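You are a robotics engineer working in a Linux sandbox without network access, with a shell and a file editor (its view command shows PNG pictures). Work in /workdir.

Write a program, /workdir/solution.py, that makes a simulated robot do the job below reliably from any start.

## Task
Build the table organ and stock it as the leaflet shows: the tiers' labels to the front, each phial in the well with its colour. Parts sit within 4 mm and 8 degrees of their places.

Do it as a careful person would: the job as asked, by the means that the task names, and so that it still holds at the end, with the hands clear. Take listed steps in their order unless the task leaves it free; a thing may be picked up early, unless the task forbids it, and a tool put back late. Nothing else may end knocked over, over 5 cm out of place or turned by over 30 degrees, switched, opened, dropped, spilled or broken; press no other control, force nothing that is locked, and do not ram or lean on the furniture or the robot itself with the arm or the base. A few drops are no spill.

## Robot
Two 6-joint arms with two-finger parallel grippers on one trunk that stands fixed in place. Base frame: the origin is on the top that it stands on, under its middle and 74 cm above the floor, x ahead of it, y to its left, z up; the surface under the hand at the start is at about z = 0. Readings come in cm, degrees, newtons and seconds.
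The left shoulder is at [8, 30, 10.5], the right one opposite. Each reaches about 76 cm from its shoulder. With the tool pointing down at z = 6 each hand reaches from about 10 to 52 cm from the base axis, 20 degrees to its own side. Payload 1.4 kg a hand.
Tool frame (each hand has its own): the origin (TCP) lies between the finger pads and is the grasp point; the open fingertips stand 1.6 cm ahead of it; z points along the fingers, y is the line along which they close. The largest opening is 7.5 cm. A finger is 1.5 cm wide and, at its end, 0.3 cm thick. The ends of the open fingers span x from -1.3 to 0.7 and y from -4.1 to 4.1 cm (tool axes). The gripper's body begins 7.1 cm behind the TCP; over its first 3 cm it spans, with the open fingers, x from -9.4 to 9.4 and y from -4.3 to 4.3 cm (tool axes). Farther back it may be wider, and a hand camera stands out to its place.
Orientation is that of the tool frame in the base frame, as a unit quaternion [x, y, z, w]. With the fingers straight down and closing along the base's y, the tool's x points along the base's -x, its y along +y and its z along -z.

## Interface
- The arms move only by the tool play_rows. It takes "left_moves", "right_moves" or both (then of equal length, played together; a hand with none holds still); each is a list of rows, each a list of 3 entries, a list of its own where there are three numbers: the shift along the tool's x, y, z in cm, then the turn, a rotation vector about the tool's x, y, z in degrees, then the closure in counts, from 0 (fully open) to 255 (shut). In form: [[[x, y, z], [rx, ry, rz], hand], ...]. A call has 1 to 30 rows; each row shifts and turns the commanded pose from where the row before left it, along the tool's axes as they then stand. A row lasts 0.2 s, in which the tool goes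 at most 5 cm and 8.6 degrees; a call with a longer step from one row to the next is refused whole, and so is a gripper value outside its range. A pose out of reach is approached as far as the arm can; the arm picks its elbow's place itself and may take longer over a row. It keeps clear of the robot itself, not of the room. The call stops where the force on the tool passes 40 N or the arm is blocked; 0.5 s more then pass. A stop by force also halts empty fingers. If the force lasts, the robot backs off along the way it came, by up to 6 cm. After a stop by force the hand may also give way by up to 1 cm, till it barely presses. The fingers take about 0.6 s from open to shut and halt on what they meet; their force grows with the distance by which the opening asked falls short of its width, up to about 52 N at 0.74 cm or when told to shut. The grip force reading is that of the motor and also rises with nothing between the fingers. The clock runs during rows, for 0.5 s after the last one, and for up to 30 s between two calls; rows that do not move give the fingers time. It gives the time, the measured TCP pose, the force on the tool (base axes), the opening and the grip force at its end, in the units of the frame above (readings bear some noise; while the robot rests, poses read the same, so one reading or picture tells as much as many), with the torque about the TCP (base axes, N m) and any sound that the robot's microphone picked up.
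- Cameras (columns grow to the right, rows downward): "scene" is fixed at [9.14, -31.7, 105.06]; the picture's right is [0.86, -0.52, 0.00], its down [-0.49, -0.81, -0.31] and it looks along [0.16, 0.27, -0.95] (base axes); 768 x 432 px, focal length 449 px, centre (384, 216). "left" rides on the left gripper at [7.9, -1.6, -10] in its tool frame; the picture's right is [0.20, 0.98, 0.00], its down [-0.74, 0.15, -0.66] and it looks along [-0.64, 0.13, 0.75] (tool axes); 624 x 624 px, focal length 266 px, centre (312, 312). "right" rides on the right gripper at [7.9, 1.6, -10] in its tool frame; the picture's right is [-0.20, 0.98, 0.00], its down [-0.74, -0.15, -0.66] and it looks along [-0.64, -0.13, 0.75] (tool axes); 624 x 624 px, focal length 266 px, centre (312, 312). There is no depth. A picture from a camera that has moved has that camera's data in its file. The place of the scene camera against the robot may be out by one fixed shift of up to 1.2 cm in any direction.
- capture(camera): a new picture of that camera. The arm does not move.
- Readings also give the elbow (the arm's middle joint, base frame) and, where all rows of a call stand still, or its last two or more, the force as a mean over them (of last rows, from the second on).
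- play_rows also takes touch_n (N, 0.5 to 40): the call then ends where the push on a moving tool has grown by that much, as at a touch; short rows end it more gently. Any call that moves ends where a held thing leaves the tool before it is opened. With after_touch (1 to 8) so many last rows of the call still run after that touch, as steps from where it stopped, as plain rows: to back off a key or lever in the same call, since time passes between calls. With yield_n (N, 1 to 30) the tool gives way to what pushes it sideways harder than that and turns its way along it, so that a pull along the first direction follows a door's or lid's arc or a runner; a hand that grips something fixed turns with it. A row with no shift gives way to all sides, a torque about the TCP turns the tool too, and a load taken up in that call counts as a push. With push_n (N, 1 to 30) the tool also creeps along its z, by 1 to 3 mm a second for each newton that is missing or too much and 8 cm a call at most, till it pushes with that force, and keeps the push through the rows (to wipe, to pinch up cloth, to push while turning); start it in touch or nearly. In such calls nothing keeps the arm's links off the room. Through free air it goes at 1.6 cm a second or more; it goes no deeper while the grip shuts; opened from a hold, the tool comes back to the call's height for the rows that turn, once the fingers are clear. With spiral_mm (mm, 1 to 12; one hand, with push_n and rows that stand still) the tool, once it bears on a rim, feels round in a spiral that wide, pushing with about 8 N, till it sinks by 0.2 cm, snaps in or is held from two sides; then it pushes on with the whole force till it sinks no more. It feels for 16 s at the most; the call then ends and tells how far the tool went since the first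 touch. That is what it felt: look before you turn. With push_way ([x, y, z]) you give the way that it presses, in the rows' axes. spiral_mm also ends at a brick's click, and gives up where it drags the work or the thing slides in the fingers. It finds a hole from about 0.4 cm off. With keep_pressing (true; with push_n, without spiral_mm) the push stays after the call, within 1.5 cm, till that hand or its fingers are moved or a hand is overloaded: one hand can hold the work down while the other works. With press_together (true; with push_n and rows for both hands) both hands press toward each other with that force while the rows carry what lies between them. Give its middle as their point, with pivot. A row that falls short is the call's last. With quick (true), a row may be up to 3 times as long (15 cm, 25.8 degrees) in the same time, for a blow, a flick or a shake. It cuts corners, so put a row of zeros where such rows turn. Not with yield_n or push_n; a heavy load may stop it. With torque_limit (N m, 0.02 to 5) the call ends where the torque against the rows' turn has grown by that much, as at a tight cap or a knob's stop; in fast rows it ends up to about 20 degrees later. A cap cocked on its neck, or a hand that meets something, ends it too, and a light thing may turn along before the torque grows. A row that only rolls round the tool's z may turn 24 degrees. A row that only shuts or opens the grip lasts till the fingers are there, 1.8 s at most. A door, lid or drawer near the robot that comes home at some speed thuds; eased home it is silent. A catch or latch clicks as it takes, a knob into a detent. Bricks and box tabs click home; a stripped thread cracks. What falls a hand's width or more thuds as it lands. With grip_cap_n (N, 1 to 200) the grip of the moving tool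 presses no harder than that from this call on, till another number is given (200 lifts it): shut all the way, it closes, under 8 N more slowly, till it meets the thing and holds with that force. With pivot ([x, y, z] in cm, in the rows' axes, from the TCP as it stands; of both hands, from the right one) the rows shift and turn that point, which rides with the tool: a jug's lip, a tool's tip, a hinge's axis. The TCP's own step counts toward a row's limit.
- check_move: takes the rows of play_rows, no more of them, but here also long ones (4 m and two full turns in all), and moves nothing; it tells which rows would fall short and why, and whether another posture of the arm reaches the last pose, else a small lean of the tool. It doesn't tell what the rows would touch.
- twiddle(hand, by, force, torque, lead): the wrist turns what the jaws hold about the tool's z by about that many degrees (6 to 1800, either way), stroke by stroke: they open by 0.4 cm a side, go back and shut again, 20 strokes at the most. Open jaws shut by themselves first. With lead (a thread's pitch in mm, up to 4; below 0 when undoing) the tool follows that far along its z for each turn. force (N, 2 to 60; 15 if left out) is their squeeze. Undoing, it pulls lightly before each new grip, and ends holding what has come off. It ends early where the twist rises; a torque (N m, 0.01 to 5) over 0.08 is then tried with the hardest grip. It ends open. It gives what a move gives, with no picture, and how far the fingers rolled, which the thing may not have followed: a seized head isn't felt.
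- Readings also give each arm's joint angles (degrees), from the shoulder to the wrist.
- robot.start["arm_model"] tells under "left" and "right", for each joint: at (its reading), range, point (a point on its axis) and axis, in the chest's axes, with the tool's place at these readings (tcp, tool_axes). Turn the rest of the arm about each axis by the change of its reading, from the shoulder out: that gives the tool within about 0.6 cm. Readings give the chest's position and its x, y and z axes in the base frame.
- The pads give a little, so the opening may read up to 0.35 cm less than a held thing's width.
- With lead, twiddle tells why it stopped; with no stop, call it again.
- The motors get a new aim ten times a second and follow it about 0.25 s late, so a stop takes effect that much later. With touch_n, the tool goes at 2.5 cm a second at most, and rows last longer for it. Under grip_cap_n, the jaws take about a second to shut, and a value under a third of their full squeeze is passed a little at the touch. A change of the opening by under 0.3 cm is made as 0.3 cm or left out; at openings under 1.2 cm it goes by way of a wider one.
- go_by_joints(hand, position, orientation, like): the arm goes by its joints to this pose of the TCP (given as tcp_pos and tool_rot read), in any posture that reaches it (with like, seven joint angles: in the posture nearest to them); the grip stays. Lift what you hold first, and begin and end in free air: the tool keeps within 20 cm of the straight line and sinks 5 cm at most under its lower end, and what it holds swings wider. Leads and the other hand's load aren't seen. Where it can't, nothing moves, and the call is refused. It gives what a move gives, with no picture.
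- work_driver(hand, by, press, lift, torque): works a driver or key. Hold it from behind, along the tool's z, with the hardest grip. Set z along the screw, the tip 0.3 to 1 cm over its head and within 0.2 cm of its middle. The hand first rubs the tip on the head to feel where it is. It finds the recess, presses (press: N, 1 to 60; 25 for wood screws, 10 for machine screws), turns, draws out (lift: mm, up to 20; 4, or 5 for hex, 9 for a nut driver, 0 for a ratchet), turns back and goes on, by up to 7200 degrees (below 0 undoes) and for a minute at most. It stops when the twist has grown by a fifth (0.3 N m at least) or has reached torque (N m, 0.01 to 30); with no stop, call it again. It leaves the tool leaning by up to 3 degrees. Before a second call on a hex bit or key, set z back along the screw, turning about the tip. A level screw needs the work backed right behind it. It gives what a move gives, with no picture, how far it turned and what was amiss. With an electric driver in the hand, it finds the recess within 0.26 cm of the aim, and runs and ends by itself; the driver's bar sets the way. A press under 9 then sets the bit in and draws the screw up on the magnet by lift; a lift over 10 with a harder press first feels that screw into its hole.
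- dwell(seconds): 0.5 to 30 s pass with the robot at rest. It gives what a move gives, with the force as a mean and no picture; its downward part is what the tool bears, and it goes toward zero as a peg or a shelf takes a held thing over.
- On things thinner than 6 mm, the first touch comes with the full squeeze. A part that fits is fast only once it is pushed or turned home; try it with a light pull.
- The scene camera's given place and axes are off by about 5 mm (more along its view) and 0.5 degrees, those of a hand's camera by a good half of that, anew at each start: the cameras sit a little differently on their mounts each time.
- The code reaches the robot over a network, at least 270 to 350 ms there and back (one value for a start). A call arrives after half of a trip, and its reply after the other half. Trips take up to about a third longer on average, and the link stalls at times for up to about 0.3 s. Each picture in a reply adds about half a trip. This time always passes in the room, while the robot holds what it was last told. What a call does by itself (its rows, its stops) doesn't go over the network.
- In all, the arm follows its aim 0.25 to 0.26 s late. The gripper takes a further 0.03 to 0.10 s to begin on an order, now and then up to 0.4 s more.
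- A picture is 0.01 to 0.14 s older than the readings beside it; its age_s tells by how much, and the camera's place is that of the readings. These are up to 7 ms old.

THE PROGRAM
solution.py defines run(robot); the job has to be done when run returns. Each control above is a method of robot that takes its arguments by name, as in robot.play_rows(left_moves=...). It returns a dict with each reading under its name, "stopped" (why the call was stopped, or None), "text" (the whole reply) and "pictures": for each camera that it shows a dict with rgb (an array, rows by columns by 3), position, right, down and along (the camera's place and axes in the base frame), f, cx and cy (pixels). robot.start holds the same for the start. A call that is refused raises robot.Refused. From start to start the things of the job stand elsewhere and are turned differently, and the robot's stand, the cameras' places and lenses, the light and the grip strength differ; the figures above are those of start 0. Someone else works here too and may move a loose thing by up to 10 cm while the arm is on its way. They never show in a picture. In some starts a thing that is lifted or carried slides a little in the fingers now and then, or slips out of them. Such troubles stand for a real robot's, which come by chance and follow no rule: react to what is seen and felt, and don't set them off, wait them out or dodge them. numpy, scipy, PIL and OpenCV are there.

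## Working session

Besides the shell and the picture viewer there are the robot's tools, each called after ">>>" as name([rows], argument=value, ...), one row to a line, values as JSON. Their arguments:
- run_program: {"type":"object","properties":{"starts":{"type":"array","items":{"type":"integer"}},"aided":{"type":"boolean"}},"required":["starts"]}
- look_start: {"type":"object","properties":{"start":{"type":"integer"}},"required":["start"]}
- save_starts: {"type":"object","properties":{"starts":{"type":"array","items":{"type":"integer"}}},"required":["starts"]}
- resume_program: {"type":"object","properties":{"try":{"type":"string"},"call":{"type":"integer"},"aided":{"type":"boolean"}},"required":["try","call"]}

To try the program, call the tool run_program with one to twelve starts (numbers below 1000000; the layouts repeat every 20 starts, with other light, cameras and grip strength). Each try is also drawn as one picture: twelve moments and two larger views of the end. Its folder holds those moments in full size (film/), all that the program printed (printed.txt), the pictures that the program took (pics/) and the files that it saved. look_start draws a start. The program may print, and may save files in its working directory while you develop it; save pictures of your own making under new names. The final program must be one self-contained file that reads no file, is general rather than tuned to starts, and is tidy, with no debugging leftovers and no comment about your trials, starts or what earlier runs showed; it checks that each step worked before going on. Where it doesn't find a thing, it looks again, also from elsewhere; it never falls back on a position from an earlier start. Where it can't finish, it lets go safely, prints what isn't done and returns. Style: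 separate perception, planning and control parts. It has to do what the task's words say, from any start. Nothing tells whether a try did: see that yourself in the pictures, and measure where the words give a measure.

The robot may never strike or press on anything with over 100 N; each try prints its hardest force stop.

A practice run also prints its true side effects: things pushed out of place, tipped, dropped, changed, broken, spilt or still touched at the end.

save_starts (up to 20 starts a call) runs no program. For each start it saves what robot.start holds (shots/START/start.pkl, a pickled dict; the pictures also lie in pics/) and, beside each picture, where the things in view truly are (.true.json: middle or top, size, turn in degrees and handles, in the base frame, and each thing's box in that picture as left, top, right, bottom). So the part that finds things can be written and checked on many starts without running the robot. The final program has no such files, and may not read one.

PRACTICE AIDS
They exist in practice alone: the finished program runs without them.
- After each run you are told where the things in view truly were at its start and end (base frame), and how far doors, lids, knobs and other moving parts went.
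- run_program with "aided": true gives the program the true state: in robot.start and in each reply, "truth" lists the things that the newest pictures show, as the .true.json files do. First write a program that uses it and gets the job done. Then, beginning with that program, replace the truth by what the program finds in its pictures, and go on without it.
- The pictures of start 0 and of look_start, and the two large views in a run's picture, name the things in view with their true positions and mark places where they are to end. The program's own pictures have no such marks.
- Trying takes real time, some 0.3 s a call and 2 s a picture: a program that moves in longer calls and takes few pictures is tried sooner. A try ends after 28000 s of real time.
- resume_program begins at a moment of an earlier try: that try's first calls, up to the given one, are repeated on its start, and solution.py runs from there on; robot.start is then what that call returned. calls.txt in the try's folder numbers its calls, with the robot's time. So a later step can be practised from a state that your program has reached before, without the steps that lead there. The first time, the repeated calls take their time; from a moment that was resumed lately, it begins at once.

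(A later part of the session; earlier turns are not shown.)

```bash
cd /workdir; cat src/c_world.py src/d_perception.py
```

```text
# ======================================================================================
# Perception: what is believed about the arms and the things
# ======================================================================================

BASE, JOINTS, SAG, MOUNT, SLACK = (slice(6 * i, 6 * i + 6) for i in range(5))
STANDING = spread((0.25, 0.25, 0.02), (0.15, 0.15, 1.5))


class Arm:
    """One arm: its readings, and the errors by which the hand lies off them."""

    def __init__(self, name, start, slot):
        self.name = name
        self.sign = -1 if name == "left" else 1
        self.linkage = Linkage(self.sign)
        self.slots = slice(slot, slot + 30)
        self.errors = np.zeros(30)
        self.errors[BASE] = spread((0.1, -0.15 * self.sign, -0.1), (0, -0.9, 0))
        self.errors[JOINTS] = (-0.15, 0.25, 0.35, -0.25, -1.3, 0)
        self.errors[SAG] = (0, 0.33, -0.16, 1.14, 4.4, 0.1)
        self.load = None
        self.read(start)
        self.seen_at = self.joints
        self.size, self.focal, self.centre = np.array([624, 624]), 266.4, np.array([311.5, 311.5])  #DEV
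        if name not in start.get("pictures", {}): return  #DEV
        view = start["pictures"][name]
        self.size = np.array(view["rgb"].shape[1::-1])
        self.focal, self.centre = view["f"], np.array([view["cx"], view["cy"]]) - 0.5
        axes = np.transpose([view["right"], view["down"], view["along"]])
        self.mount = inverse(self.reading) @ frame(axes, view["position"])

    SLACK_SPREAD = np.array([0.04, 0.05, 0.05, 0.1, 0.1, 0.12])
    PRIOR = np.r_[spread(0.3, 0.3), 0.3, 0.4, 0.4, 0.7, 0.7, 2.5,
                  0.01, 0.15, 0.15, 0.4, 1.0, 0.3, spread(0.3, 0.25), SLACK_SPREAD]

    def read(self, reply):
        rotation = Rotation.from_quat(reply[self.name + "_tool_rot"]).as_matrix()
        self.reading = frame(rotation, reply[self.name + "_tcp_pos"])
        self.joints = self.linkage.backward(self.reading)
        self.width = reply[self.name + "_gripper_width"]
        self.force = np.array(reply[self.name + "_ft_force"])

    def tool(self, joints=None, errors=None):
        """Where the tool truly is at these joint readings."""
        joints = self.joints if joints is None else joints
        errors = self.errors if errors is None else errors
        sag = errors[..., SAG] * self.linkage.gravity_levers(joints)
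        foot = shift(*self.linkage.foot)
        return (nudge(foot, errors[..., BASE]) @ inverse(foot)
                @ self.linkage.forward(joints + errors[..., JOINTS] + errors[..., SLACK] + sag))

    def camera(self, errors=None):
        errors = self.errors if errors is None else errors
        return self.tool(errors=errors) @ nudge(self.mount, errors[..., MOUNT])

    def joints_for(self, tool, rounds=3):
        """The joint readings at which the tool truly has this pose."""
        joints = self.linkage.backward(tool)
        for _ in range(rounds):
            aim = self.linkage.forward(joints) @ inverse(self.tool(joints)) @ tool
            joints = self.linkage.backward(aim)
        return joints


class Thing:
    def __init__(self, name, shape, colour, slot):
        self.name, self.shape, self.colour = name, shape, colour
        self.slots = slice(slot, slot + 6)
        self.local = None       # pose in the base frame, or in the tool frame while it is held
        self.holder = None
        self.seat = None        # where it belongs, once it has been put there
        self.missed = False     # the last good view of its place didn't show it

    @property
    def pose(self):
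        return self.holder.tool() @ self.local if self.holder else self.local


class View:
    """A hand camera at a pose, and the part of its picture that the hand leaves free."""

    def __init__(self, arm):
        self.arm, self.camera = arm, arm.camera()
        self.size, self.focal, self.centre = arm.size, arm.focal, arm.centre
        covered = np.zeros(self.size[::-1], np.uint8)
        lens = nudge(arm.mount, arm.errors[MOUNT])
        balls = hand_balls(arm.width, arm.sign)
        fingers = balls[balls[:, 3] == 0, :3]
        for way in (-1, 1):
            for piece in (fingers[:, Z] > -1.5, fingers[:, Z] < -1.3):
                outline = self.project(fingers[piece & (way * fingers[:, Y] >= 0)], lens)
                cv2.fillConvexPoly(covered, cv2.convexHull(outline.astype(np.int32)), 1)
        covered[int(self.project(np.array([[0.6, 0, -6.2]]), lens)[0, 1]):] = 1
        self.free = cv2.dilate(covered, np.ones((11, 11), np.uint8)) == 0
        self.free[:3] = self.free[-3:] = self.free[:, :3] = self.free[:, -3:] = False

    def project(self, points, camera=None):
        seen = carry(inverse(self.camera if camera is None else camera), points)
        return self.centre + self.focal * seen[..., :2] / np.maximum(seen[..., 2:], 0.3)

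    def cells(self, pixels):
        """Row and column indices; what is outside of the picture lands on its border."""
        cells = np.clip(pixels + 0.5, 0, self.size - 1).astype(int)
        return cells[..., 1], cells[..., 0]

    def normals(self, points, tangents, camera=None):
        along = self.project(points + 0.02 * tangents, camera) - self.project(points, camera)
        return unit(along)[..., ::-1] * [1, -1]

    def edge_samples(self, shape, pose, spacing=4):
        """The shape's edge samples, thinned to lie about so many pixels apart."""
        camera = inverse(pose) @ self.camera
        points, tangents = shape.edges_from(camera[:3, 3])
        apart = length(self.project(points + STEP * tangents, camera) - self.project(points, camera))
        kept = np.arange(len(points)) * 0.618034 % 1 < apart / spacing
        return points[kept], tangents[kept]


class Picture(View):
    """A picture taken by a hand camera, with the edges in it."""

    def __init__(self, rgb, arm):
        super().__init__(arm)
        self.rgb = cv2.GaussianBlur(rgb.astype(np.float32), (0, 0), 0.6)
        self.edge_maps = {}

    def edge_map(self, reach):
        """For eight directions: how much of an edge lies within so many pixels of each pixel."""
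        if reach not in self.edge_maps:
            if reach == 0:
                levels = cv2.GaussianBlur(np.log(self.rgb + 25), (0, 0), 0.7)
                gx, gy = cv2.Sobel(levels, -1, 1, 0) / 8, cv2.Sobel(levels, -1, 0, 1) / 8
                maps = [length(gx * np.cos(a) + gy * np.sin(a)).astype(np.float32)
                        for a in np.arange(8) * np.pi / 8]
                maps = [np.tanh(np.maximum(maps[i] - 1.5 * maps[i - 4] - 0.004, 0) / 0.04) * self.free
                        for i in range(8)]
            else:
                disc = cv2.getStructuringElement(cv2.MORPH_ELLIPSE, (reach + 1, reach + 1))
                maps = [cv2.GaussianBlur(cv2.dilate(m, disc), (0, 0), reach / 2) for m in self.edge_map(0)]
            self.edge_maps[reach] = np.array(maps, np.float32)
        return self.edge_maps[reach]

    def edge_response(self, pixels, normals, reach):
        direction = np.rint(np.arctan2(normals[..., 1], normals[..., 0]) * 8 / np.pi).astype(int) % 8
        return self.edge_map(reach)[(direction, *self.cells(pixels))]

    def edges_across(self, pixels, normals, reach):
        """Offsets and strengths of the five strongest edges along each normal."""
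        offsets = np.arange(-reach - 1, reach + 1.01, 0.5)
        profile = 0
        for aside in (-1, 0, 1):
            at = (pixels + aside * normals[:, ::-1] * [1, -1])[:, None] + offsets[:, None] * normals[:, None]
            profile = profile + cv2.remap(self.rgb, at.astype(np.float32), None, cv2.INTER_LINEAR,
                                          borderMode=cv2.BORDER_REPLICATE) / 3
        slope = length(profile[:, 2:] - profile[:, :-2])
        before, here, after = slope[:, :-2], slope[:, 1:-1], slope[:, 2:]
        peak = (here >= before) & (here > after)
        places = offsets[2:-2] + peak * 0.25 * (before - after) / np.minimum(before - 2 * here + after, -1e-6)
        contrast = here / (length(profile[:, 2:-2]) + 40)
        strength = peak * contrast ** 2 / (contrast ** 2 + 0.06 ** 2)
        strongest = np.argsort(-strength, 1)[:, :5]
        return np.take_along_axis(places, strongest, 1), np.take_along_axis(strength, strongest, 1)


class EdgeMatch:
    """The picture's edges near a part's visible edge samples."""

    def __init__(self, picture, pose, points, tangents, reach):
        points, tangents = carry(pose, points), tangents @ pose[:3, :3].T
        pixels, normals = picture.project(points), picture.normals(points, tangents)
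        depth = carry(inverse(picture.camera), points)[:, Z:]
        slope = np.c_[picture.focal * normals, -(normals * (pixels - picture.centre)).sum(1)] / depth
        slope = slope @ picture.camera[:3, :3].T
        self.jacobian = np.c_[slope, np.cross(points - pose[:3, 3], slope)]
        self.model_error = 0.02 * picture.focal / depth[:, 0]
        self.places, self.strengths = picture.edges_across(pixels, normals, reach)

    def weigh(self, twist, tolerance):
        """Where the edges lie once the part has moved by the twist, and how sure each is."""
        miss = (self.places - (self.jacobian @ twist)[:, None]) / np.hypot(tolerance, self.model_error)[:, None]
        weights = self.strengths * np.exp(-0.5 * miss ** 2)
        total = weights.sum(1)
        return (weights * self.places).sum(1) / (total + 1e-9), total / (total + 0.25)


def transport(source, target):
    """Turns a twist about one point into the same motion about another."""
    matrix = np.eye(6)
    matrix[:3, 3:] = np.cross(np.eye(3), target - source).T
    return matrix


def both_axes(rotation):
    return np.kron(np.eye(2), rotation[:3, :3])


class World:
    """The arms and the things, with the joint uncertainty of all of them."""

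    EDGE_BIAS = spread(0.02, 0.12)      # what one picture can't tell about a part's pose

    def __init__(self, start, kit):
        self.arms = [Arm("left", start, 0), Arm("right", start, 30)]
        self.things = {name: Thing(name, shape, colour, 60 + 6 * i)
                       for i, (name, shape, colour) in enumerate(kit)}
        self.cov = np.diag(np.r_[Arm.PRIOR, Arm.PRIOR, np.zeros(6 * len(kit))] ** 2)

    def __getitem__(self, name):
        return self.things[name]

    def known(self):
        return [thing for thing in self.things.values() if thing.local is not None]

    def rewrite(self, slots, rows, noise):
        """Makes these states the linear function of all states that rows gives, plus noise."""
        change = np.eye(len(self.cov))
        change[slots] = rows
        self.cov = change @ self.cov @ change.T
        self.cov[slots, slots] += np.diag(np.square(noise))

    def own_rows(self, slots):
        return np.eye(len(self.cov))[slots]

    def arm_rows(self, arm, camera):
        """The pose of the arm's camera or tool, and its twist as a function of the states."""
        probes = arm.errors + 1e-4 * np.vstack([np.zeros(30), np.eye(30)])
        poses = arm.camera(probes) if camera else arm.tool(errors=probes)
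        return poses[0], twist_between(poses[0], poses[1:]).T / 1e-4 @ self.own_rows(arm.slots)

    def thing_rows(self, thing):
        if not thing.holder:
            return self.own_rows(thing.slots)
        tool, rows = self.arm_rows(thing.holder, False)
        return (transport(tool[:3, 3], thing.pose[:3, 3]) @ rows
                + both_axes(tool) @ self.own_rows(thing.slots))

    def age(self, arm):
        """The slack of a joint is drawn anew as the joint turns."""
        kept = np.exp(-abs(arm.joints - arm.seen_at) / 12 - 0.01)
        slots = slice(arm.slots.start + SLACK.start, arm.slots.stop)
        self.rewrite(slots, kept[:, None] * self.own_rows(slots), Arm.SLACK_SPREAD * np.sqrt(1 - kept ** 2))
        arm.errors[SLACK] *= kept
        arm.seen_at = arm.joints

    def put(self, thing, pose, doubt):
        """Starts a thing afresh at this pose."""
        thing.local = inverse(thing.holder.tool()) @ pose if thing.holder else pose
        thing.missed = False
        self.rewrite(thing.slots, 0, doubt)

    def loosen(self, thing, doubt):
        """The thing may have moved by this much; a held one turns about the grip."""
        lever = transport(np.zeros(3), thing.local[:3, 3]) if thing.holder else np.eye(6)
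        self.cov[thing.slots, thing.slots] += lever @ np.diag(doubt ** 2) @ lever.T

    def correct(self, change):
        for arm in self.arms:
            arm.errors += change[arm.slots]
        for thing in self.known():
            thing.local = nudge(thing.local, change[thing.slots])

    def assume(self, rows, values, doubt):
        """Takes in that rows times the states' errors has these values."""
        gain = self.cov @ rows.T @ np.linalg.inv(rows @ self.cov @ rows.T + np.diag(np.square(doubt)))
        self.correct(gain @ values)
        self.cov -= gain @ rows @ self.cov

    def attach(self, thing, arm, held):
        """The fingers have shut on the thing, and drawn it into the plane of the pose held."""
        self.age(arm)
        tool, rows = self.arm_rows(arm, False)
        rows = self.own_rows(thing.slots) - transport(tool[:3, 3], thing.pose[:3, 3]) @ rows
        self.rewrite(thing.slots, both_axes(tool).T @ rows, np.zeros(6))
        thing.local, thing.holder, arm.load = inverse(tool) @ thing.pose, arm, thing
        self.loosen(thing, spread((0.04, 0.5, 0.04), (3, 0.4, 3)))
        drawn = [1, 3, 5]
        about_grip = transport(thing.local[:3, 3], np.zeros(3))[drawn]
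        self.assume(about_grip @ self.own_rows(thing.slots),
                    about_grip @ twist_between(thing.local, held), spread(0.08, 0.6)[drawn])

    def detach(self, thing, doubt):
        arm = thing.holder
        self.age(arm)
        self.rewrite(thing.slots, self.thing_rows(thing), doubt)
        thing.local, thing.holder, arm.load = thing.pose, None, None

    def visible(self, view, points, without=None):
        """Which points are in view, and hidden neither by a hand nor by a known thing."""
        seen = view.free[view.cells(view.project(points))]
        solids = [(thing.shape, thing.pose) for thing in self.known() if thing is not without]
        solids += [(IDLE_HAND, arm.tool()) for arm in self.arms if arm is not view.arm]
        for shape, pose in solids:
            if seen.any():
                back = inverse(pose)
                seen[seen] = ~shape.hides((back @ view.camera)[:3, 3], carry(back, points[seen]))
        return seen

    def samples(self, view, thing):
        pose = thing.pose
        points, tangents = view.edge_samples(thing.shape, pose)
        seen = self.visible(view, carry(pose, points))
        return points[seen], tangents[seen]

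    def relative_rows(self, picture, things):
        """The things' twists as the camera sees them, as a function of the states."""
        camera, rows = self.arm_rows(picture.arm, True)
        return np.vstack([self.thing_rows(thing) - transport(camera[:3, 3], thing.pose[:3, 3]) @ rows
                          for thing in things])

    def align(self, picture, samples, held):
        """A first guess of the states' errors, from a search over the likely poses of what
        the camera's hand holds, or of all the rest."""
        things = [thing for thing in samples if (thing.holder is picture.arm) == held]
        if not things:
            return np.zeros(len(self.cov))
        anchor = max(things, key=lambda thing: len(samples[thing][0]))
        rows = self.relative_rows(picture, [anchor])
        doubt = rows @ self.cov @ rows.T + np.diag(self.EDGE_BIAS ** 2)
        points = np.vstack([carry(thing.pose, samples[thing][0]) for thing in things])
        tangents = np.vstack([samples[thing][1] @ thing.pose[:3, :3].T for thing in things])
        chosen = RANDOM.permutation(len(points))[:300]
        points, normals = points[chosen], picture.normals(points[chosen], tangents[chosen])
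        pose, root = anchor.pose, np.linalg.cholesky(doubt)

        def pixels(draws):
            return picture.project(carry(nudge(pose, draws @ root.T) @ inverse(pose), points))

        draws = 1.5 * RANDOM.normal(size=(1200, 6))
        blur = np.median(length(pixels(draws[:40]) - picture.project(points)))
        if blur < 2:
            return np.zeros(len(self.cov))
        for reach in [8] * (2 if blur > 8 else 0) + [4, 4, 2, 2]:
            scores = picture.edge_response(pixels(draws), normals, reach).mean(1) - 0.001 * length(draws) ** 2
            elite = draws[np.argsort(-scores)[:30]]
            draws = np.vstack([elite, elite[RANDOM.integers(30, size=400)] + RANDOM.normal(size=(400, 6))
                               @ np.linalg.cholesky(0.4 * np.cov(elite.T) + 0.003 * np.eye(6)).T])
        return self.cov @ rows.T @ np.linalg.solve(doubt, root @ elite[0])

    def fit(self, picture, samples, change):
        """Fits the things' edges, starting from a change of the states.

        Returns the change, the covariance after it, and how well each thing's edges match.
        """
        things = list(samples)
        rows = self.relative_rows(picture, things)
        doubt = rows @ self.cov @ rows.T + np.diag(np.tile(self.EDGE_BIAS ** 2, len(things)))
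        twists = rows @ change
        poses = [thing.pose for thing in things]
        blocks = [slice(6 * i, 6 * i + 6) for i in range(len(things))]
        for tolerances in ((3, 3, 2.3, 2.3, 1.7, 1.7, 1.3), (1.3, 1, 1, 0.8, 0.8, 0.8)):
            begin = twists
            matches = [EdgeMatch(picture, nudge(pose, begin[block]), *samples[thing], 2 * tolerances[0] + 2)
                       for thing, pose, block in zip(things, poses, blocks)]
            for tolerance in tolerances:
                information, pull, quality = np.zeros(doubt.shape), np.zeros(len(doubt)), {}
                for thing, match, block in zip(things, matches, blocks):
                    places, weights = match.weigh((twists - begin)[block], tolerance)
                    weighted = match.jacobian.T * weights / (1 + match.model_error ** 2)
                    information[block, block] = weighted @ match.jacobian
                    pull[block] = weighted @ (places + match.jacobian @ begin[block])
                    quality[thing] = weights.mean()
                solved = np.linalg.inv(np.eye(len(doubt)) + information @ doubt)
                twists = doubt @ solved @ pull
        gain = self.cov @ rows.T @ solved
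        return gain @ pull, self.cov - gain @ information @ rows @ self.cov, quality

    def observe(self, picture):
        """Takes a picture in. Returns how well each thing that should show in it does."""
        self.age(picture.arm)
        picture.camera = picture.arm.camera()
        samples = {thing: self.samples(picture, thing) for thing in self.known()}
        samples = {thing: seen for thing, seen in samples.items() if len(seen[0]) >= 12}
        if not samples:
            return {}
        guess = self.align(picture, samples, False) + self.align(picture, samples, True)
        change, cov, quality = self.fit(picture, samples, guess)
        good = {thing: seen for thing, seen in samples.items() if quality[thing] > MATCHED}
        if good and len(good) < len(samples):
            change, cov, _ = self.fit(picture, good, change)
        if good:
            self.correct(change)
            self.cov = (cov + cov.T) / 2
        picture.camera = picture.arm.camera()
        picture.counts = {thing: len(seen[0]) for thing, seen in samples.items()}  #DEV
        return quality

    def sight_fingers(self, picture):
        """Finds how the camera sits on its mount, from the outline of the open fingers."""
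        arm, outline = picture.arm, finger_outline(picture.arm.width)
        twist, doubt = np.zeros(6), np.diag(spread(0.3, 0.25) ** 2)
        picture.camera = lens = nudge(arm.mount, arm.errors[MOUNT])
        for tolerance in (6, 5, 4, 3, 2, 1.5, 1, 1, 0.8):
            match = EdgeMatch(picture, nudge(np.eye(4), twist), outline.points[::2], outline.tangents[::2],
                              2 * tolerance + 2)
            begin = twist
            for _ in range(3):
                places, weights = match.weigh(twist - begin, tolerance)
                weighted = match.jacobian.T * weights
                twist = np.linalg.solve(weighted @ match.jacobian + np.linalg.inv(doubt),
                                        weighted @ (places + match.jacobian @ begin))
        if weights.mean() > MATCHED:
            rows = -transport(lens[:3, 3], np.zeros(3)) @ self.own_rows(arm.slots)[MOUNT]
            self.assume(rows[:3], twist[:3], np.full(3, 0.06))
        picture.camera = arm.camera()
        log("fingers", arm.name, round(weights.mean(), 2), twist[:3])  #DEV


MATCHED = 0.38      # the share of a part's edges that has to be found where they should be
```

```bash
cd /workdir; cat src/e_planning.py src/f_control.py src/g_job.py src/dev_log.py src/dev_truth.py
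```

```text
# ======================================================================================
# Planning
# ======================================================================================

# A part's pose, the way up from it, and how deep the part sits in its seat there.
Stand = namedtuple("Stand", "pose lift depth", defaults=[(0, 0, 3), 0])
Move = namedtuple("Move", "arm grip cost start end final")   # start and end are stands

OPEN = 7.5
FAR = 3.0           # gaps wider than this don't matter
DETOUR = 5.0        # the cost of a move as such
GOOD_PLAN = 13.0    # a plan this cheap is taken without looking further


class Space:
    """The table and a list of solids (shape, pose) that a hand has to keep off."""

    def __init__(self, solids):
        self.solids = []
        for shape, pose in solids:
            corners = carry(pose, shape.corners)
            self.solids.append((shape, inverse(pose), corners.min(0) - FAR, corners.max(0) + FAR))

    def gap(self, tools, balls):
        """The narrowest gap between the balls and the solids, for each tool pose."""
        points = carry(tools, balls[:, :3]).reshape(-1, 3)
        radii = np.tile(balls[:, 3], len(points) // len(balls))
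        lows = np.ascontiguousarray(points.T - radii, np.float32)
        highs = np.ascontiguousarray(points.T + radii, np.float32)
        gaps = np.minimum(lows[Z], FAR)
        for shape, back, low, high in self.solids:
            near = np.flatnonzero((lows[Z] < high[Z]) & (lows[Y] < high[Y]) & (highs[Y] > low[Y])
                                  & (lows[X] < high[X]) & (highs[X] > low[X]))
            if len(near):
                away = shape.distance(carry(back, points[near])) - radii[near]
                gaps[near] = np.minimum(gaps[near], away)
        return gaps.reshape(tools.shape[:-2] + (len(balls),)).min(-1)


def space_for(world, arm, without=()):
    solids = [(thing.shape, thing.pose) for thing in world.known()
              if thing not in without and thing.holder is not arm]
    solids += [(IDLE_HAND, other.tool()) for other in world.arms if other is not arm]
    return Space(solids + [(FIXTURES, np.eye(4))])


def across_sides(world, x, z):
    """A pose midway between the same point of both sides, with its y axis through both."""
    right, left = (carry(world[name].pose, np.array([[x, 0, z]]))[0] for name in SIDE_NAMES)
    across = unit(left - right)
    forward = unit(np.cross(across, world["plinth"].pose[:3, Z]))
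    return frame(np.c_[forward, across, np.cross(forward, across)], (left + right) / 2)


def seat_of(world, thing):
    """Where the thing belongs, from the present poses of the parts that carry it."""
    plinth = world["plinth"].pose
    if thing.shape is SIDE:
        y = CHANNEL_Y * (2 * SIDE_NAMES.index(thing.name) - 1)
        return Stand(plinth @ shift(CHANNEL_X, y, PLINTH_TOP), (0, 0, 3), CHANNEL_TOP - PLINTH_TOP)
    if thing.shape is CREST:
        return Stand(across_sides(world, FORK_X, FORK_BOTTOM), (0, 0, 3.3), POST_TOP - FORK_BOTTOM)
    if thing.shape is TIER:
        step = 2 - list(ROWS).index(thing.name)
        return Stand(across_sides(world, PIN_XS[step], STEPS[step][1]), (-1.2, 0, 3), PIN_HEIGHT)
    if thing.shape is POT:
        return Stand(plinth @ shift(RING_X, 0, PLINTH_TOP), (0, 0, 2.4), RING_TOP - PLINTH_TOP)
    tier, row = next(item for item in ROWS.items() if thing.name in item[1])
    well = shift(0, WELL_YS[row.index(thing.name)], WELL_FLOOR)
    return Stand(world[tier].pose @ well, (0, 0, 2.8), TIER_TOP - WELL_FLOOR)


def nearest_twin(shape, pose, near):
    """Of the poses that look the same as this one, the one that is turned most like near."""
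    if shape.round:
        axes = pose[:3, :3].T @ near[:3, :3]
        return pose @ turn(Z, np.degrees(np.arctan2(axes[1, 0] - axes[0, 1], axes[0, 0] + axes[1, 1])))
    twins = pose @ shape.twins
    return twins[length(twist_between(twins, near)[:, 3:]).argmin()]


def strain(arm, joints):
    """Cost of a posture: a stretched arm, a wrist bent far sideways, a joint near its end."""
    return ((np.maximum(60 - joints[..., 2], 0) / 15) ** 2 + ((joints[..., 4] - 90) / 35) ** 2
            + (np.maximum(10 - arm.linkage.margin(joints), 0) / 8) ** 2)


def arm_gap(arm, space, joints, tools, balls):
    """The narrowest gap of the hand's balls and of the forearm."""
    links = arm.linkage.links(joints)[0]
    along = np.linspace(0, 1, 5)[:, None]
    forearm = links[..., 1:2, :] * (1 - along) + links[..., 2:3, :] * along
    places = (shift(*arm.linkage.foot) @ turn(Z, arm.sign * joints[..., :1])
              @ shift(forearm[..., 0], 0, forearm[..., 1]))
    return np.minimum(space.gap(tools, balls), space.gap(places, np.array([[0, 0, 0, 4.0]])).min(-1))


def grip_costs(arm, space, shape, stand):
    """For each grip of a part at this stand: its cost, and the twin pose that is best for it."""
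    poses = stand.pose @ shape.twins
    tools = poses[:, None] @ np.array([grip.pose for grip in shape.grips])
    aways = np.array([grip.away for grip in shape.grips], float)
    openings = np.array([grip.opening for grip in shape.grips])
    costs = np.full(tools.shape[:2], np.inf)
    likely = (tools[..., Z, Z] < -0.3) & (arm.linkage.margin(arm.linkage.backward(tools)) > -8)
    for opening in set(openings):
        twin, grip = np.nonzero(likely & (openings == opening))
        if not len(twin):
            continue
        at, away = tools[twin, grip], aways[grip].T
        stops = np.stack([at, at @ shift(*away / 2), at @ shift(*away), shift(*stand.lift) @ at], 1)
        joints = arm.joints_for(stops, 1)
        fit = arm.linkage.margin(joints).min(1) > 1
        if not fit.any():
            continue
        balls = hand_balls(opening, arm.sign)
        own = Space([(shape, stand.pose)]).gap(at[fit], balls[balls[:, Z] < -1])
        gap = np.minimum(arm_gap(arm, space, joints[fit], stops[fit], balls).min(1), 2 * own)
        cost = strain(arm, joints[fit]).max(1) + (np.maximum(1.3 - gap, 0) / 0.5) ** 2
        costs[twin[fit], grip[fit]] = np.where(gap > 0.15, cost, np.inf)
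    return costs.min(0), poses[costs.argmin(0)]


def free_stands(world, thing):
    """Clear places on the board, in random order, where a part can be set down for a new grip."""
    shape, board = thing.shape, world["board"].pose
    space = Space([(other.shape, other.pose) for other in world.known() if other is not thing])
    low, high = BOARD.boxes[0, :, :2]
    stands = []
    for rest in shape.rests:
        outline = carry(rest, shape.points[::len(shape.points) // 40]) * [1, 1, 0] + [0, 0, 1.12]
        x, y = RANDOM.uniform(low, high, (int(250 * shape.radius ** 2), 2)).T
        places = shift(x, y) @ turn(Z, 15 * RANDOM.integers(24, size=len(x)))
        rim = carry(places, outline)[..., :2]
        places = board @ places[((rim > low + 0.3) & (rim < high - 0.3)).all((1, 2))]
        clear = space.gap(places, np.c_[outline, np.zeros(len(outline))]) > 1.1
        stands += [Stand(place @ rest) for place in places[clear]]
    return [stands[i] for i in RANDOM.permutation(len(stands))]


def plan_move(world, thing, start, goal, arms):
    """The next move that brings a part toward its goal, or None.

    Where no good grip serves both ends, the way leads over free places on the board.
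    """
    shape = thing.shape
    spaces = [space_for(world, arm, [thing]) for arm in arms]
    own_costs = np.array([grip.cost for grip in shape.grips])
    stands, costs, poses, spare = [], [], [], None
    batch = [start, goal]
    while True:
        for stand in batch:
            found = [grip_costs(arm, space, shape, stand) for arm, space in zip(arms, spaces)]
            stands.append(stand)
            costs.append([cost + own_costs / 2 for cost, _ in found])
            poses.append([pose for _, pose in found])
        table = np.array(costs)
        legs = (table[:, None] + table[None]).min((2, 3)) + DETOUR
        to_goal = np.where(np.arange(len(stands)) == 1, 0, np.inf)
        for _ in range(3):
            to_goal = np.minimum(to_goal, (legs + to_goal).min(1))
        if not np.isfinite(table[:2]).any((1, 2)).all():
            return None
        spare = free_stands(world, thing) if spare is None and to_goal[0] > GOOD_PLAN else spare
        if to_goal[0] <= GOOD_PLAN + 0.15 * (len(stands) - 2) or not spare or len(stands) > 200:
            break
        batch, spare = spare[:30], spare[30:]
    if not np.isfinite(to_goal[0]):
        return None
    end = 1 + (legs[0] + to_goal)[1:].argmin()
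    arm, grip = np.unravel_index((table[0] + table[end]).argmin(), table[0].shape)
    return Move(arms[arm], shape.grips[grip], legs[0, end] - DETOUR,
                start._replace(pose=poses[0][arm][grip]),
                stands[end]._replace(pose=poses[end][arm][grip]), end == 1)


def plan_path(arm, space, goal, balls):
    """Joint angles along a smooth, clear path to the goal angles, or None."""
    start = arm.joints
    t = np.linspace(0, 1, 26)[:, None]
    blend = np.hstack([(1 - t) ** 3, 3 * t * (1 - t) ** 2, 3 * t * t * (1 - t), t ** 3])
    end_gaps = space.gap(arm.tool(np.array([start, goal])), balls)
    ends = inverse(arm.linkage.forward(np.array([start, goal]))) @ arm.tool(np.array([start, goal]))
    offsets = nudge(ends[0], t * twist_between(*ends))

    def judge(bends):
        knots = np.stack([0 * bends[:, 0] + start, bends[:, 0], bends[:, 1], 0 * bends[:, 0] + goal], 1)
        paths = blend @ knots
        tools = arm.linkage.forward(paths) @ offsets
        steps = length(np.diff(tools[..., :3, 3], axis=1)) + 0.15 * length(np.diff(paths, axis=1))
        gone = np.c_[np.zeros(len(paths)), np.cumsum(steps, 1)]
        needed = np.minimum(end_gaps[0] + 0.15 * gone, end_gaps[1] + 0.15 * (gone[:, -1:] - gone))
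        lack = np.maximum(np.minimum(needed, 2.5) - arm_gap(arm, space, paths, tools, balls), 0)
        beyond = np.maximum(-arm.linkage.margin(paths) + np.minimum(arm.linkage.margin(start), 0), 0)
        cost = gone[:, -1] + 60 * (lack ** 2).sum(1) + 60 * lack.max(1) + 20 * beyond.sum(1)
        slack = np.clip(0.6 * needed, 0.15, 1.3)
        return paths, cost, (lack < slack).all(1) & (beyond.max(1) < 1), lack.max(1)

    mean = np.array([start + (goal - start) / 3, start + 2 * (goal - start) / 3])
    paths, cost, clear, lack = judge(mean[None])
    if clear[0] and lack[0] < 0.15:
        return paths[0]
    best = (cost[0], paths[0]) if clear[0] else (np.inf, None)
    scale = np.tile([6.0, 14, 14, 14, 8, 10], (2, 1))
    mean = mean + [0, -8, -6, 0, 0, 0]
    for attempt in range(14):
        bends = mean + scale * RANDOM.normal(size=(40, 2, 6))
        bends[0] = mean
        paths, cost, clear, lack = judge(bends)
        for i in np.flatnonzero(clear):
            best = min(best, (cost[i], paths[i]), key=lambda path: path[0])
        if (clear & (lack < 0.25)).any() and attempt >= 1 or best[1] is not None and attempt >= 5:
            break
        elite = bends[np.argsort(cost)[:7]]
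        mean, scale = elite.mean(0), 0.5 * scale + 0.55 * elite.std(0)
    return best[1]


def plan_view(world, arm, points, floor):
    """A clear tool pose above the floor from which the arm's camera sees many of the points.

    Returns the pose and which points it sees, or None.
    """
    count = 600
    aims = points[RANDOM.integers(len(points), size=count)]
    distance = RANDOM.uniform(20, 36, count)
    sight = arm.mount[:3, 3] + distance[:, None] * (arm.mount[:3, :3] @ unit(np.array([0, -0.35, 1])))
    tools = tool_pose(aims.T, RANDOM.uniform(-100, 100, count), RANDOM.uniform(5, 60, count)) @ shift(*-sight.T)
    joints = arm.joints_for(tools, 1)
    costs = strain(arm, joints) + length(joints - arm.joints) / 60
    fit = np.flatnonzero((arm.linkage.margin(joints) > 4) & (tools[:, Z, 3] > floor) & (costs < 6))
    if len(fit):
        gaps = arm_gap(arm, space_for(world, arm), joints[fit], tools[fit], hand_balls(OPEN, arm.sign))
        fit = fit[gaps > 0.95 * FAR][:40]
    best, view = (0, None), View(arm)
    for i in fit:
        view.camera = tools[i] @ arm.mount
        seen = world.visible(view, points)
        worth = (seen / np.maximum(length(points - view.camera[:3, 3]), 25)).sum() / (1 + costs[i] / 8)
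        best = max(best, (worth, (tools[i], seen)), key=lambda option: option[0])
    return best[1]


# ======================================================================================
# Control
# ======================================================================================

class Trouble(Exception):
    """A step didn't work out; the job looks again and tries anew."""


class Driver:
    """Moves the arms and takes the pictures."""

    def __init__(self, robot, world):
        self.robot, self.world = robot, world
        self.closure = {arm: 0 for arm in world.arms}

    def play(self, arm, readings, **options):
        """Leads the tool through these poses, given as they would read. Returns why it stopped."""
        poses = np.concatenate([arm.reading[None], readings])
        steps = twist_between(np.eye(4), inverse(poses[:-1]) @ poses[1:])
        rows = [[step[:3].tolist(), np.degrees(step[3:]).tolist(), self.closure[arm]] for step in steps]
        for first in range(0, len(rows), 30):
            reply = self.robot.play_rows(**{arm.name + "_moves": rows[first:first + 30]}, **options)
            for each in self.world.arms:
                each.read(reply)
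            record(reply, arm, poses, options)  #DEV
            if reply["stopped"]:
                break
        return reply["stopped"]

    def open_to(self, arm, opening):
        self.closure[arm] = round(255 * (1 - opening / OPEN))

    def work_fingers(self, arm, opening, squeeze=200):
        self.open_to(arm, opening)
        self.play(arm, np.array([arm.reading] * 2), grip_cap_n=squeeze)

    def glide(self, arm, tool, step=1.0, rows=1, **options):
        """Goes straight to a true tool pose, by so many cm a row."""
        twist = twist_between(arm.reading, arm.linkage.forward(arm.joints_for(tool)))
        rows += int(max(length(twist[:3]) / step, length(twist[3:]) / 0.07))
        return self.play(arm, nudge(arm.reading, np.arange(1, rows + 1)[:, None] / rows * twist), **options)

    def feel(self, arm, tool):
        """Creeps toward a true tool pose, with a few light pushes where something is in the way."""
        way = unit(twist_between(arm.tool(), tool)[:3])
        for _ in range(3):
            stopped = self.glide(arm, tool, 0.1, touch_n=8)
            if not stopped and twist_between(arm.tool(), tool)[:3] @ way < 0.08:
                return
            log("    push", bool(stopped), twist_between(arm.tool(), tool)[:3], arm.force)  #DEV

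    def travel(self, arm, tool):
        """Goes to a true tool pose along a clear path."""
        goal = arm.joints_for(tool)
        if arm.linkage.margin(goal) < -1:
            raise Trouble("out of reach")
        balls = hand_balls(max(arm.width, OPEN * (1 - self.closure[arm] / 255)), arm.sign)
        if arm.load:
            hull = arm.load.shape.hull()
            balls = np.vstack([balls, np.c_[carry(arm.load.local, hull[:, :3]), hull[:, 3]]])
        path = plan_path(arm, space_for(self.world, arm), goal, balls)
        if path is None:
            raise Trouble("no clear path")
        tools = arm.linkage.forward(path)
        steps = twist_between(tools[:-1], tools[1:])
        effort = np.maximum(length(steps[:, :3]) / 4.0, np.degrees(length(steps[:, 3:])) / 7.0)
        effort = np.r_[0, np.cumsum(effort + 1e-6)]
        time = np.linspace(0, 1, int(1.6 * effort[-1]) + 4)[1:]
        gone = effort[-1] * (3 * time ** 2 - 2 * time ** 3)
        joints = np.transpose([np.interp(gone, effort, angles) for angles in path.T])
        stopped = self.play(arm, arm.linkage.forward(joints))
        if stopped:
            raise Trouble(stopped)

    def settle(self, arm, tool, keys=np.zeros((1, 3)), within=0.06, tries=4):
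        """Corrects till the key points (tool frame) are where this tool pose puts them."""
        for _ in range(tries):
            now = arm.tool()
            miss = (carry(tool, keys) - carry(now, keys)) * [1, 1, 0.4]
            twist = twist_between(now, tool)
            if length(miss).max() < within and np.degrees(length(twist[3:])) < 1:
                return
            self.glide(arm, nudge(now, 0.8 * twist))

    def look(self, arm):
        """Takes a picture in; returns it, and how well the things in view matched."""
        picture = Picture(self.robot.capture(camera=arm.name)["pictures"][arm.name]["rgb"], arm)
        before = arm.camera()  #DEV
        quality = self.world.observe(picture)
        record_look(self, picture, quality, before)  #DEV
        return picture, quality


class Handler:
    """Picks parts up and seats them."""

    def __init__(self, driver):
        self.driver, self.world = driver, driver.world

    def pick(self, thing, move):
        driver, arm, grip = self.driver, move.arm, move.grip
        thing.local = nearest_twin(thing.shape, thing.pose, move.start.pose)
        on_thing = grip.pose
        driver.open_to(arm, grip.opening)
        driver.travel(arm, thing.pose @ on_thing @ shift(*grip.away))
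        driver.look(arm)
        driver.glide(arm, thing.pose @ on_thing @ shift(*0.55 * np.array(grip.away)), 0.6, touch_n=8)
        driver.look(arm)
        driver.settle(arm, thing.pose @ on_thing @ shift(*0.5 * np.array(grip.away)), within=0.1)
        driver.glide(arm, thing.pose @ on_thing, 0.4, touch_n=8)
        driver.settle(arm, thing.pose @ on_thing, within=0.08)
        driver.look(arm)
        log("  before grip", twist_between(arm.tool(), thing.pose @ on_thing)[:3])  #DEV
        driver.work_fingers(arm, 0, thing.shape.squeeze)
        log("  width", arm.width, grip.width)  #DEV
        self.world.attach(thing, arm, inverse(on_thing))
        driver.glide(arm, shift(z=move.start.depth + 1.5) @ arm.tool(), 0.4)
        driver.glide(arm, shift(*move.start.lift) @ shift(z=-move.start.depth - 1.5) @ arm.tool(), 0.6)
        self.world.loosen(thing, spread((0.05, 0.02, 0.05), (0.3, 1, 0.3)))
        driver.look(arm)
        miss = twist_between(inverse(on_thing), thing.local)  #DEV
        log("  in hand", miss[:3], np.degrees(miss[3:]), arm.width)  #DEV

    def place(self, thing, move):
        driver, arm, shape, depth = self.driver, move.arm, thing.shape, move.end.depth

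        def seat():
            pose = seat_of(self.world, thing).pose if move.final else move.end.pose
            return nearest_twin(shape, pose, move.end.pose)

        def aim(offset):
            return offset @ seat() @ inverse(thing.local)

        def heights():
            return (carry(thing.pose, shape.keys) - carry(seat(), shape.keys))[:, Z]

        def report(text):  #DEV
            miss = carry(thing.pose, shape.keys) - carry(seat(), shape.keys)  #DEV
            log(" ", text, miss.ravel(), np.degrees(twist_between(aim(np.eye(4)), arm.tool())[3:]), arm.force)  #DEV

        def over_rim(pose, aside):
            upright = nearest_twin(shape, seat(), np.eye(4))
            return shift(*aside, depth) @ upright @ pose @ inverse(upright) @ aim(np.eye(4))

        driver.travel(arm, aim(shift(*move.end.lift)))
        self.world.loosen(thing, spread((0.03, 0.01, 0.03), (0.2, 0.5, 0.2)))
        driver.look(arm)
        way = shape.way_in if depth else np.eye(4)[None]
        driver.glide(arm, shift(z=0.5) @ over_rim(way[0], (0, 0)), 0.5)
        eyes = [arm]

        def look():
            for each in eyes:
                driver.look(each)

        for attempt, aside in enumerate(PECKS):
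            if len(eyes) == 1 and (shape.watched or attempt):
                other = self.world.arms[arm is self.world.arms[0]]
                view = plan_view(self.world, other, carry(thing.pose, shape.points[::8]), 12)
                if view:
                    driver.travel(other, view[0])
                    eyes.insert(0, other)
            look()
            driver.settle(arm, shift(z=0.35) @ over_rim(way[0], aside), carry(thing.local, shape.keys), 0.06, 5)
            report(f"hover {aside}")  #DEV
            for pose in way[1:]:
                driver.feel(arm, over_rim(pose, aside))
                report("entry")  #DEV
            self.world.loosen(thing, spread((0.05, 0.02, 0.05), (0.3, 2, 0.3)))
            look()
            report("entered")  #DEV
            if heights().min() < depth - 0.25 or depth == 0:
                driver.feel(arm, aim(shift(z=-0.05)))
                self.world.loosen(thing, spread((0.05, 0.02, 0.05), (0.3, 2, 0.3)))
                look()
                report("down")  #DEV
                if heights().max() < max(depth / 2, 0.3):
                    break
            driver.glide(arm, shift(z=depth + 0.6 - heights().min()) @ arm.tool(), 0.3)
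        else:
            raise Trouble("it doesn't go in")
        self.world.detach(thing, spread(0.1, 1))
        driver.work_fingers(arm, move.grip.opening)
        driver.glide(arm, arm.tool() @ shift(*move.grip.away), 0.6)
        look()
        if move.final:  #DEV
            miss = twist_between(nearest_twin(shape, seat_of(self.world, thing).pose, thing.pose), thing.pose)  #DEV
            log("  placed", miss[:3], np.degrees(miss[3:]))  #DEV


PECKS = ((0, 0), (0, 0), (0.13, 0), (-0.13, 0), (0, 0.13), (0, -0.13), (0.25, 0), (-0.25, 0))


def park_pose(arm):
    return tool_pose((25, -33 * arm.sign, 22), 0, 20)


def run(robot):
    world = World(robot.start, KIT)
    driver = Driver(robot, world)
    handler = Handler(driver)
    left, right = world.arms
    dev_start(robot, world)  #DEV
    resumed = dev_load(driver)  #DEV
    for arm in world.arms * (not resumed):
        world.sight_fingers(Picture(robot.start["pictures"][arm.name]["rgb"], arm))
        driver.glide(arm, tool_pose((36, -30 * arm.sign, 22), 0, 20), 2.5)
    for arm, point, heading, tilt in ((right, (30, -30, 23), 0, 20), (right, (28, -14, 23), 20, 22),
                                      (right, (30, -8, 23), 50, 30), (right, (25, -33, 22), 0, 20),
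                                      (left, (30, 22, 23), 0, 20), (left, (28, 6, 23), -25, 25),
                                      (left, (25, 33, 22), 0, 20)) * (not resumed):
        driver.travel(arm, tool_pose(point, heading, tilt))
        dev_seed(robot, world, arm)  #DEV
        driver.look(arm)
    for name, _, _ in KIT[3:]:
        thing = world[name]
        if thing.seat is not None:
            continue
        dev_save(driver)  #DEV
        for _ in range(4):
            start = Stand(thing.pose)
            move = plan_move(world, thing, start, seat_of(world, thing), world.arms)
            log("MOVE", name, move.arm.name, round(move.cost, 1), move.grip.width, move.final, "tilt", round(np.degrees(np.arccos(-move.grip.pose[2, 2]))))  #DEV
            other = left if move.arm is right else right
            if length(other.tool()[:3, 3] - park_pose(other)[:3, 3]) > 3:
                driver.travel(other, park_pose(other))
            handler.pick(thing, move)
            handler.place(thing, move)
            if move.final:
                thing.seat = thing.pose
                break
    for arm in world.arms:
        driver.travel(arm, park_pose(arm))
import pickle, time  #DEV
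np.set_printoptions(suppress=True,precision=2,linewidth=250)  #DEV
DEV=dict(log=None,n=0,calls=[],t0=time.time())  #DEV
def log(*a):  #DEV
    if DEV['log'] is None: DEV['log']=open('log.txt','w')  #DEV
    print(f"{DEV['n']:3d}",*a,file=DEV['log'],flush=True)  #DEV
def record(reply,arm,poses,options):  #DEV
    DEV['n']+=1;DEV['truth']=reply.get('truth');DEV['t']=reply['t']  #DEV
    with open('calls.pkl','ab') as f: pickle.dump(dict(n=DEV['n'],arm=arm.name,poses=poses,options=options,reply={k:v for k,v in reply.items() if k!='pictures'}),f)  #DEV
    if reply['stopped'] and 'as much as was asked' not in reply['stopped']: log('  STOP',reply['stopped'][:200])  #DEV
def record_look(driver,picture,quality,before):  #DEV
    DEV['n']+=1;DEV['cap']=DEV.get('cap',0)+1;w=driver.world;e=twist_between(before,picture.camera)  #DEV
    log('  look',picture.arm.name[0],e[:3],np.degrees(e[3:]),' '.join(f"{t.name[:4]}:{v*100:.0f}/{picture.counts[t]}" for t,v in quality.items() if v<.55 or t.holder))  #DEV
    with open('looks.pkl','ab') as f: pickle.dump(dict(other=w.arms[picture.arm is w.arms[0]].joints,mount=picture.arm.mount,n=DEV['n'],cap=DEV['cap'],arm=picture.arm.name,camera=picture.camera,width=picture.arm.width,joints=picture.arm.joints,errors=picture.arm.errors.copy(),poses={t.name:t.pose for t in w.known()},held=[t.name for t in w.known() if t.holder],quality={t.name:(v,picture.counts[t]) for t,v in quality.items()}),f)  #DEV
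def dev_start(robot,world):  #DEV
    DEV['truth0']=truth_poses(robot.start.get('truth',[]))  #DEV
def dev_seed(robot,world,arm):  #DEV
    DEV['n']+=1;DEV['cap']=DEV.get('cap',0)+1;tp=truth_poses(robot.capture(camera=arm.name)['truth']);tp.update(DEV['truth0'])  #DEV
    if 'plinth' not in tp: tp['plinth']=shift(-1,-14.5,0)@tp['right side']  #DEV
    tp['board']=tp['plinth']  #DEV
    for n,T in tp.items():  #DEV
        if world[n].local is None: world.put(world[n],T,spread((.15,.15,.02),(.15,.15,1)))  #DEV
def dev_save(driver):  #DEV
    w=driver.world;pickle.dump(dict(cov=w.cov,arms=[(a.errors,a.mount,a.seen_at,driver.closure[a]) for a in w.arms],things={n:{k:v for k,v in vars(t).items() if k not in('shape','holder')} for n,t in w.things.items()}),open(f"state_{DEV['n']+DEV.get('n0',0)}.pkl",'wb'));log('SAVE',DEV['n']+DEV.get('n0',0))  #DEV
def dev_load(driver):  #DEV
    if 'DEV_STATE' not in globals(): return False  #DEV
    s=pickle.loads(DEV_STATE);w=driver.world;w.cov=s['cov'];DEV['n0']=DEV_N  #DEV
    for a,v in zip(w.arms,s['arms']): a.errors,a.mount,a.seen_at,driver.closure[a]=v  #DEV
    for n,v in s['things'].items(): vars(w[n]).update(v)  #DEV
    return True  #DEV
def truth_poses(truth):  #DEV
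    o={}  #DEV
    sides=sorted([t for t in truth if 'side' in t['name']],key=lambda t:t['centre'][1])  #DEV
    for t in truth:  #DEV
        k=[k for k in('plinth','side','crest','tier','phial','pot') if k in t['name']]  #DEV
        if not k: continue  #DEV
        k=k[0];n=t['name'].split()[0] if k in('tier','phial') else k  #DEV
        if k=='side': n='right side' if t is sides[0] else 'left side'  #DEV
        if t['tilt']>80 and k in('pot','phial'): o[n]=shift(*t['centre'][:2],t['foot_top_z'][0])@turn(Z,t['yaw']+90)@(POT if k=='pot' else PHIAL).rests[1]  #DEV
        else: o[n]=shift(*t['centre'][:2],t['foot_top_z'][0])@turn(Z,t['yaw']+90)  #DEV
    return o  #DEV
```

```bash
cd /workdir; cat an.py ov.py tr.py tp.py
```

```text
import pickle,numpy as np,sys
np.set_printoptions(suppress=True,precision=2,linewidth=250)
def loadall(p):
    f=open(p,'rb');C={}
    while 1:
        try: c=pickle.load(f);C[c['n']]=c
        except EOFError: return C
# ov.py run scale cols n[:x0,y0,x1,y1]...  overlay of the estimate (rotated pictures)
from an import *
import glob,json
exec(open('dev_solution.py').read())
log=lambda *a:0
def view_of(run,L,n):
    fs=sorted([f for f in glob.glob(run+'/pics/*.png') if '/000_' not in f],key=lambda f:int(f.split('/')[-1].split('_')[0]))
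    k=L[n]['cap']-1 if 'cap' in L[n] else sorted(L).index(n)+7
    return cv2.imread(fs[k])[:,:,::-1]
ST=pickle.load(open('shots/0/start.pkl','rb'))
def scene(run,L,n):
    l=L[n];w=World(ST,KIT);a=w.arms[l['arm']=='right'];a.joints=a.seen_at=l['joints'];a.errors=l['errors'].copy();a.width=l['width']
    if 'mount' in l: a.mount=l['mount']
    o=w.arms[l['arm']!='right'];o.joints=l.get('other',o.linkage.backward(tool_pose((25,-33*o.sign,22),0,20)))
    p=Picture(view_of(run,L,n),a);p.camera=l['camera']
    for k,T in l['poses'].items(): w[k].local=T
    return w,a,p
def overlay(w,p,sc,crop=None,dots=True):
    im=cv2.resize(p.rgb.astype(np.uint8)[:,:,::-1],None,fx=sc,fy=sc,interpolation=cv2.INTER_CUBIC)
    for t in w.known() if dots else []:
        P,D=w.samples(p,t)
        for u in p.project(carry(t.pose,P)): cv2.circle(im,tuple(np.round(((u+.5)*sc-.5)*8).astype(int)),int(6+3*sc),(255,255,0),-1,cv2.LINE_AA,3)
    im=im[::-1,::-1]
    if crop: x0,y0,x1,y1=(int(c*sc) for c in crop);im=im[y0:y1,x0:x1]
    return im.copy()
def montage(ims,cols,out='v/a.png'):
    h=max(i.shape[0] for i in ims);w=max(i.shape[1] for i in ims);ims=[cv2.copyMakeBorder(i,0,h-i.shape[0],0,w-i.shape[1],0) for i in ims]
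    while len(ims)%cols: ims.append(np.zeros_like(ims[0]))
    cv2.imwrite(out,np.vstack([np.hstack(ims[k:k+cols]) for k in range(0,len(ims),cols)]))
if __name__=='__main__':
    run=glob.glob(f'runs/{sys.argv[1]}*')[0];L=loadall(run+'/looks.pkl');sc=float(sys.argv[2]);ims=[]
    for s in sys.argv[4:]:
        dots=not s.startswith('r');s=s.lstrip('r');n=int(s.split(':')[0]);crop=list(map(int,s.split(':')[1].split(','))) if ':' in s else (0,190,624,624)
        w,a,p=scene(run,L,n);im=overlay(w,p,sc,crop,dots);cv2.putText(im,str(n),(3,18),0,.7,(0,255,255),2);ims.append(im)
    montage(ims,int(sys.argv[3]))
# tr.py run from to words...
from an import *
import glob
C=loadall(glob.glob(f'runs/{sys.argv[1]}*')[0]+'/calls.pkl')
for n,c in C.items():
    if int(sys.argv[2])<=n<=int(sys.argv[3]):
        r=c['reply'];print(n,c['arm'][0],r[c['arm']+'_tcp_pos'],r[c['arm']+'_gripper_width'],' '.join(f"{t['name'].split()[-2][:3]} {t['centre']} {t['foot_top_z']} {t['yaw']:.0f}/{t['tilt']}".replace(', ',',') for t in r.get('truth',[]) if any(w in t['name'] for w in sys.argv[4:])))
import pickle,json,sys,time
exec(''.join(open(f'src/{f}.py').read() for f in('a_geometry','b_models','c_world','e_planning')))
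np.set_printoptions(suppress=True,precision=1,linewidth=200)
class W:
    def known(s): return list(s.t.values())
    def __getitem__(s,k): return s.t[k]
def load(s):
    T={}
    for c in ['scene','left','right']:
        for t in json.load(open(f'shots/{s}/pics/000_{c}.true.json'))['things']: T[(t['name'],tuple(t['centre']))]=t
    st=pickle.load(open(f'shots/{s}/start.pkl','rb'));w=W();w.arms=[Arm('left',st,0),Arm('right',st,30)];w.t={}
    for t in sorted(T.values(),key=lambda t:t['centre'][1]):
        k=[k for k in('plinth','side','crest','tier','phial','pot') if k in t['name']][0];sh=dict(plinth=PLINTH,side=SIDE,crest=CREST,tier=TIER,phial=PHIAL,pot=POT)[k]
        n=t['name'].split()[0] if k in('tier','phial') else k
        if k=='side': n='side2' if 'side1' in w.t else 'side1'
        th=Thing(n,sh,None,0);w.t[n]=th
        if t['tilt']: th.local=shift(*t['centre'][:2])@turn(Z,t['yaw']+90)@sh.rests[1]
        else: th.local=shift(*t['centre'][:2],t['foot_top_z'][0])@turn(Z,t['yaw']+90)
    P=shift(*(w['side1'].pose[:3,3]-[1,14.5,0]))
    for n,sh,T in(('plinth',PLINTH,P),('board',BOARD,P),('leaflet',LEAFLET,shift(P[0,3]+18.5,P[1,3]-1)@LEAFLET.rests[0])):
        w.t[n]=Thing(n,sh,None,0);w.t[n].local=T
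    for a in w.arms: a.joints=a.joints_for(tool_pose((24,-32*a.sign,23),0,20))
    return w,P
for s in map(int,sys.argv[1:]):
    w,P=load(s);S=P@shift(CHANNEL_X,0,PLINTH_TOP);t0=time.time()
    seq=[('side1',S@shift(y=-8.8),(0,0,3)),('side2',S@shift(y=8.8),(0,0,3)),('crest',S@shift(FORK_X,0,FORK_BOTTOM),(0,0,3.3))]
    Ts=[S@shift(PIN_XS[i],0,STEPS[i][1]) for i in(2,1,0)]
    seq+=[(n,T,(-1.5,0,3)) for n,T in zip(('head','heart','base'),Ts)]
    for T,row in zip(Ts,(('yellow','orange','green'),('pink','purple','white'),('brown','blue','red'))):
        seq+=[(n,T@shift(0,y,.5),(0,0,2.8)) for n,y in list(zip(row,WELL_YS))[::-1]]
    seq+=[('pot',P@shift(RING_X,0,PLINTH_TOP),(0,0,2.5))];out=[]
    for n,T,l in seq:
        if n not in w.t: out.append(n+'?');continue
        th=w[n];goal=Stand(T,l)
        for k in range(4):
            h=plan_move(w,th,Stand(th.pose,(0,0,3)),goal,w.arms)
            if not h and 'DBG' in globals(): DBG(w,th,goal)
            if not h: out.append(n+' NONE');th.local=T;break
            a=h.start.pose@h.grip.pose;b=h.end.pose@h.grip.pose;hd=lambda T:np.degrees(np.arctan2(T[0,1],T[1,1]))*-1
            out.append(f"{n}:{h.arm.name[0]}{np.degrees(np.arccos(-b[2,2])):.0f} {hd(a):.0f}>{hd(b):.0f} c{h.cost:.1f}"+('' if h.final else f' VIA{h.end.pose[:3,3]}'));th.local=h.end.pose
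            if h.final: break
    print(s,f'{time.time()-t0:.0f}s',' | '.join(o for o in out if o[:3] in('cre','pot','hea') or 'NONE' in o))
```

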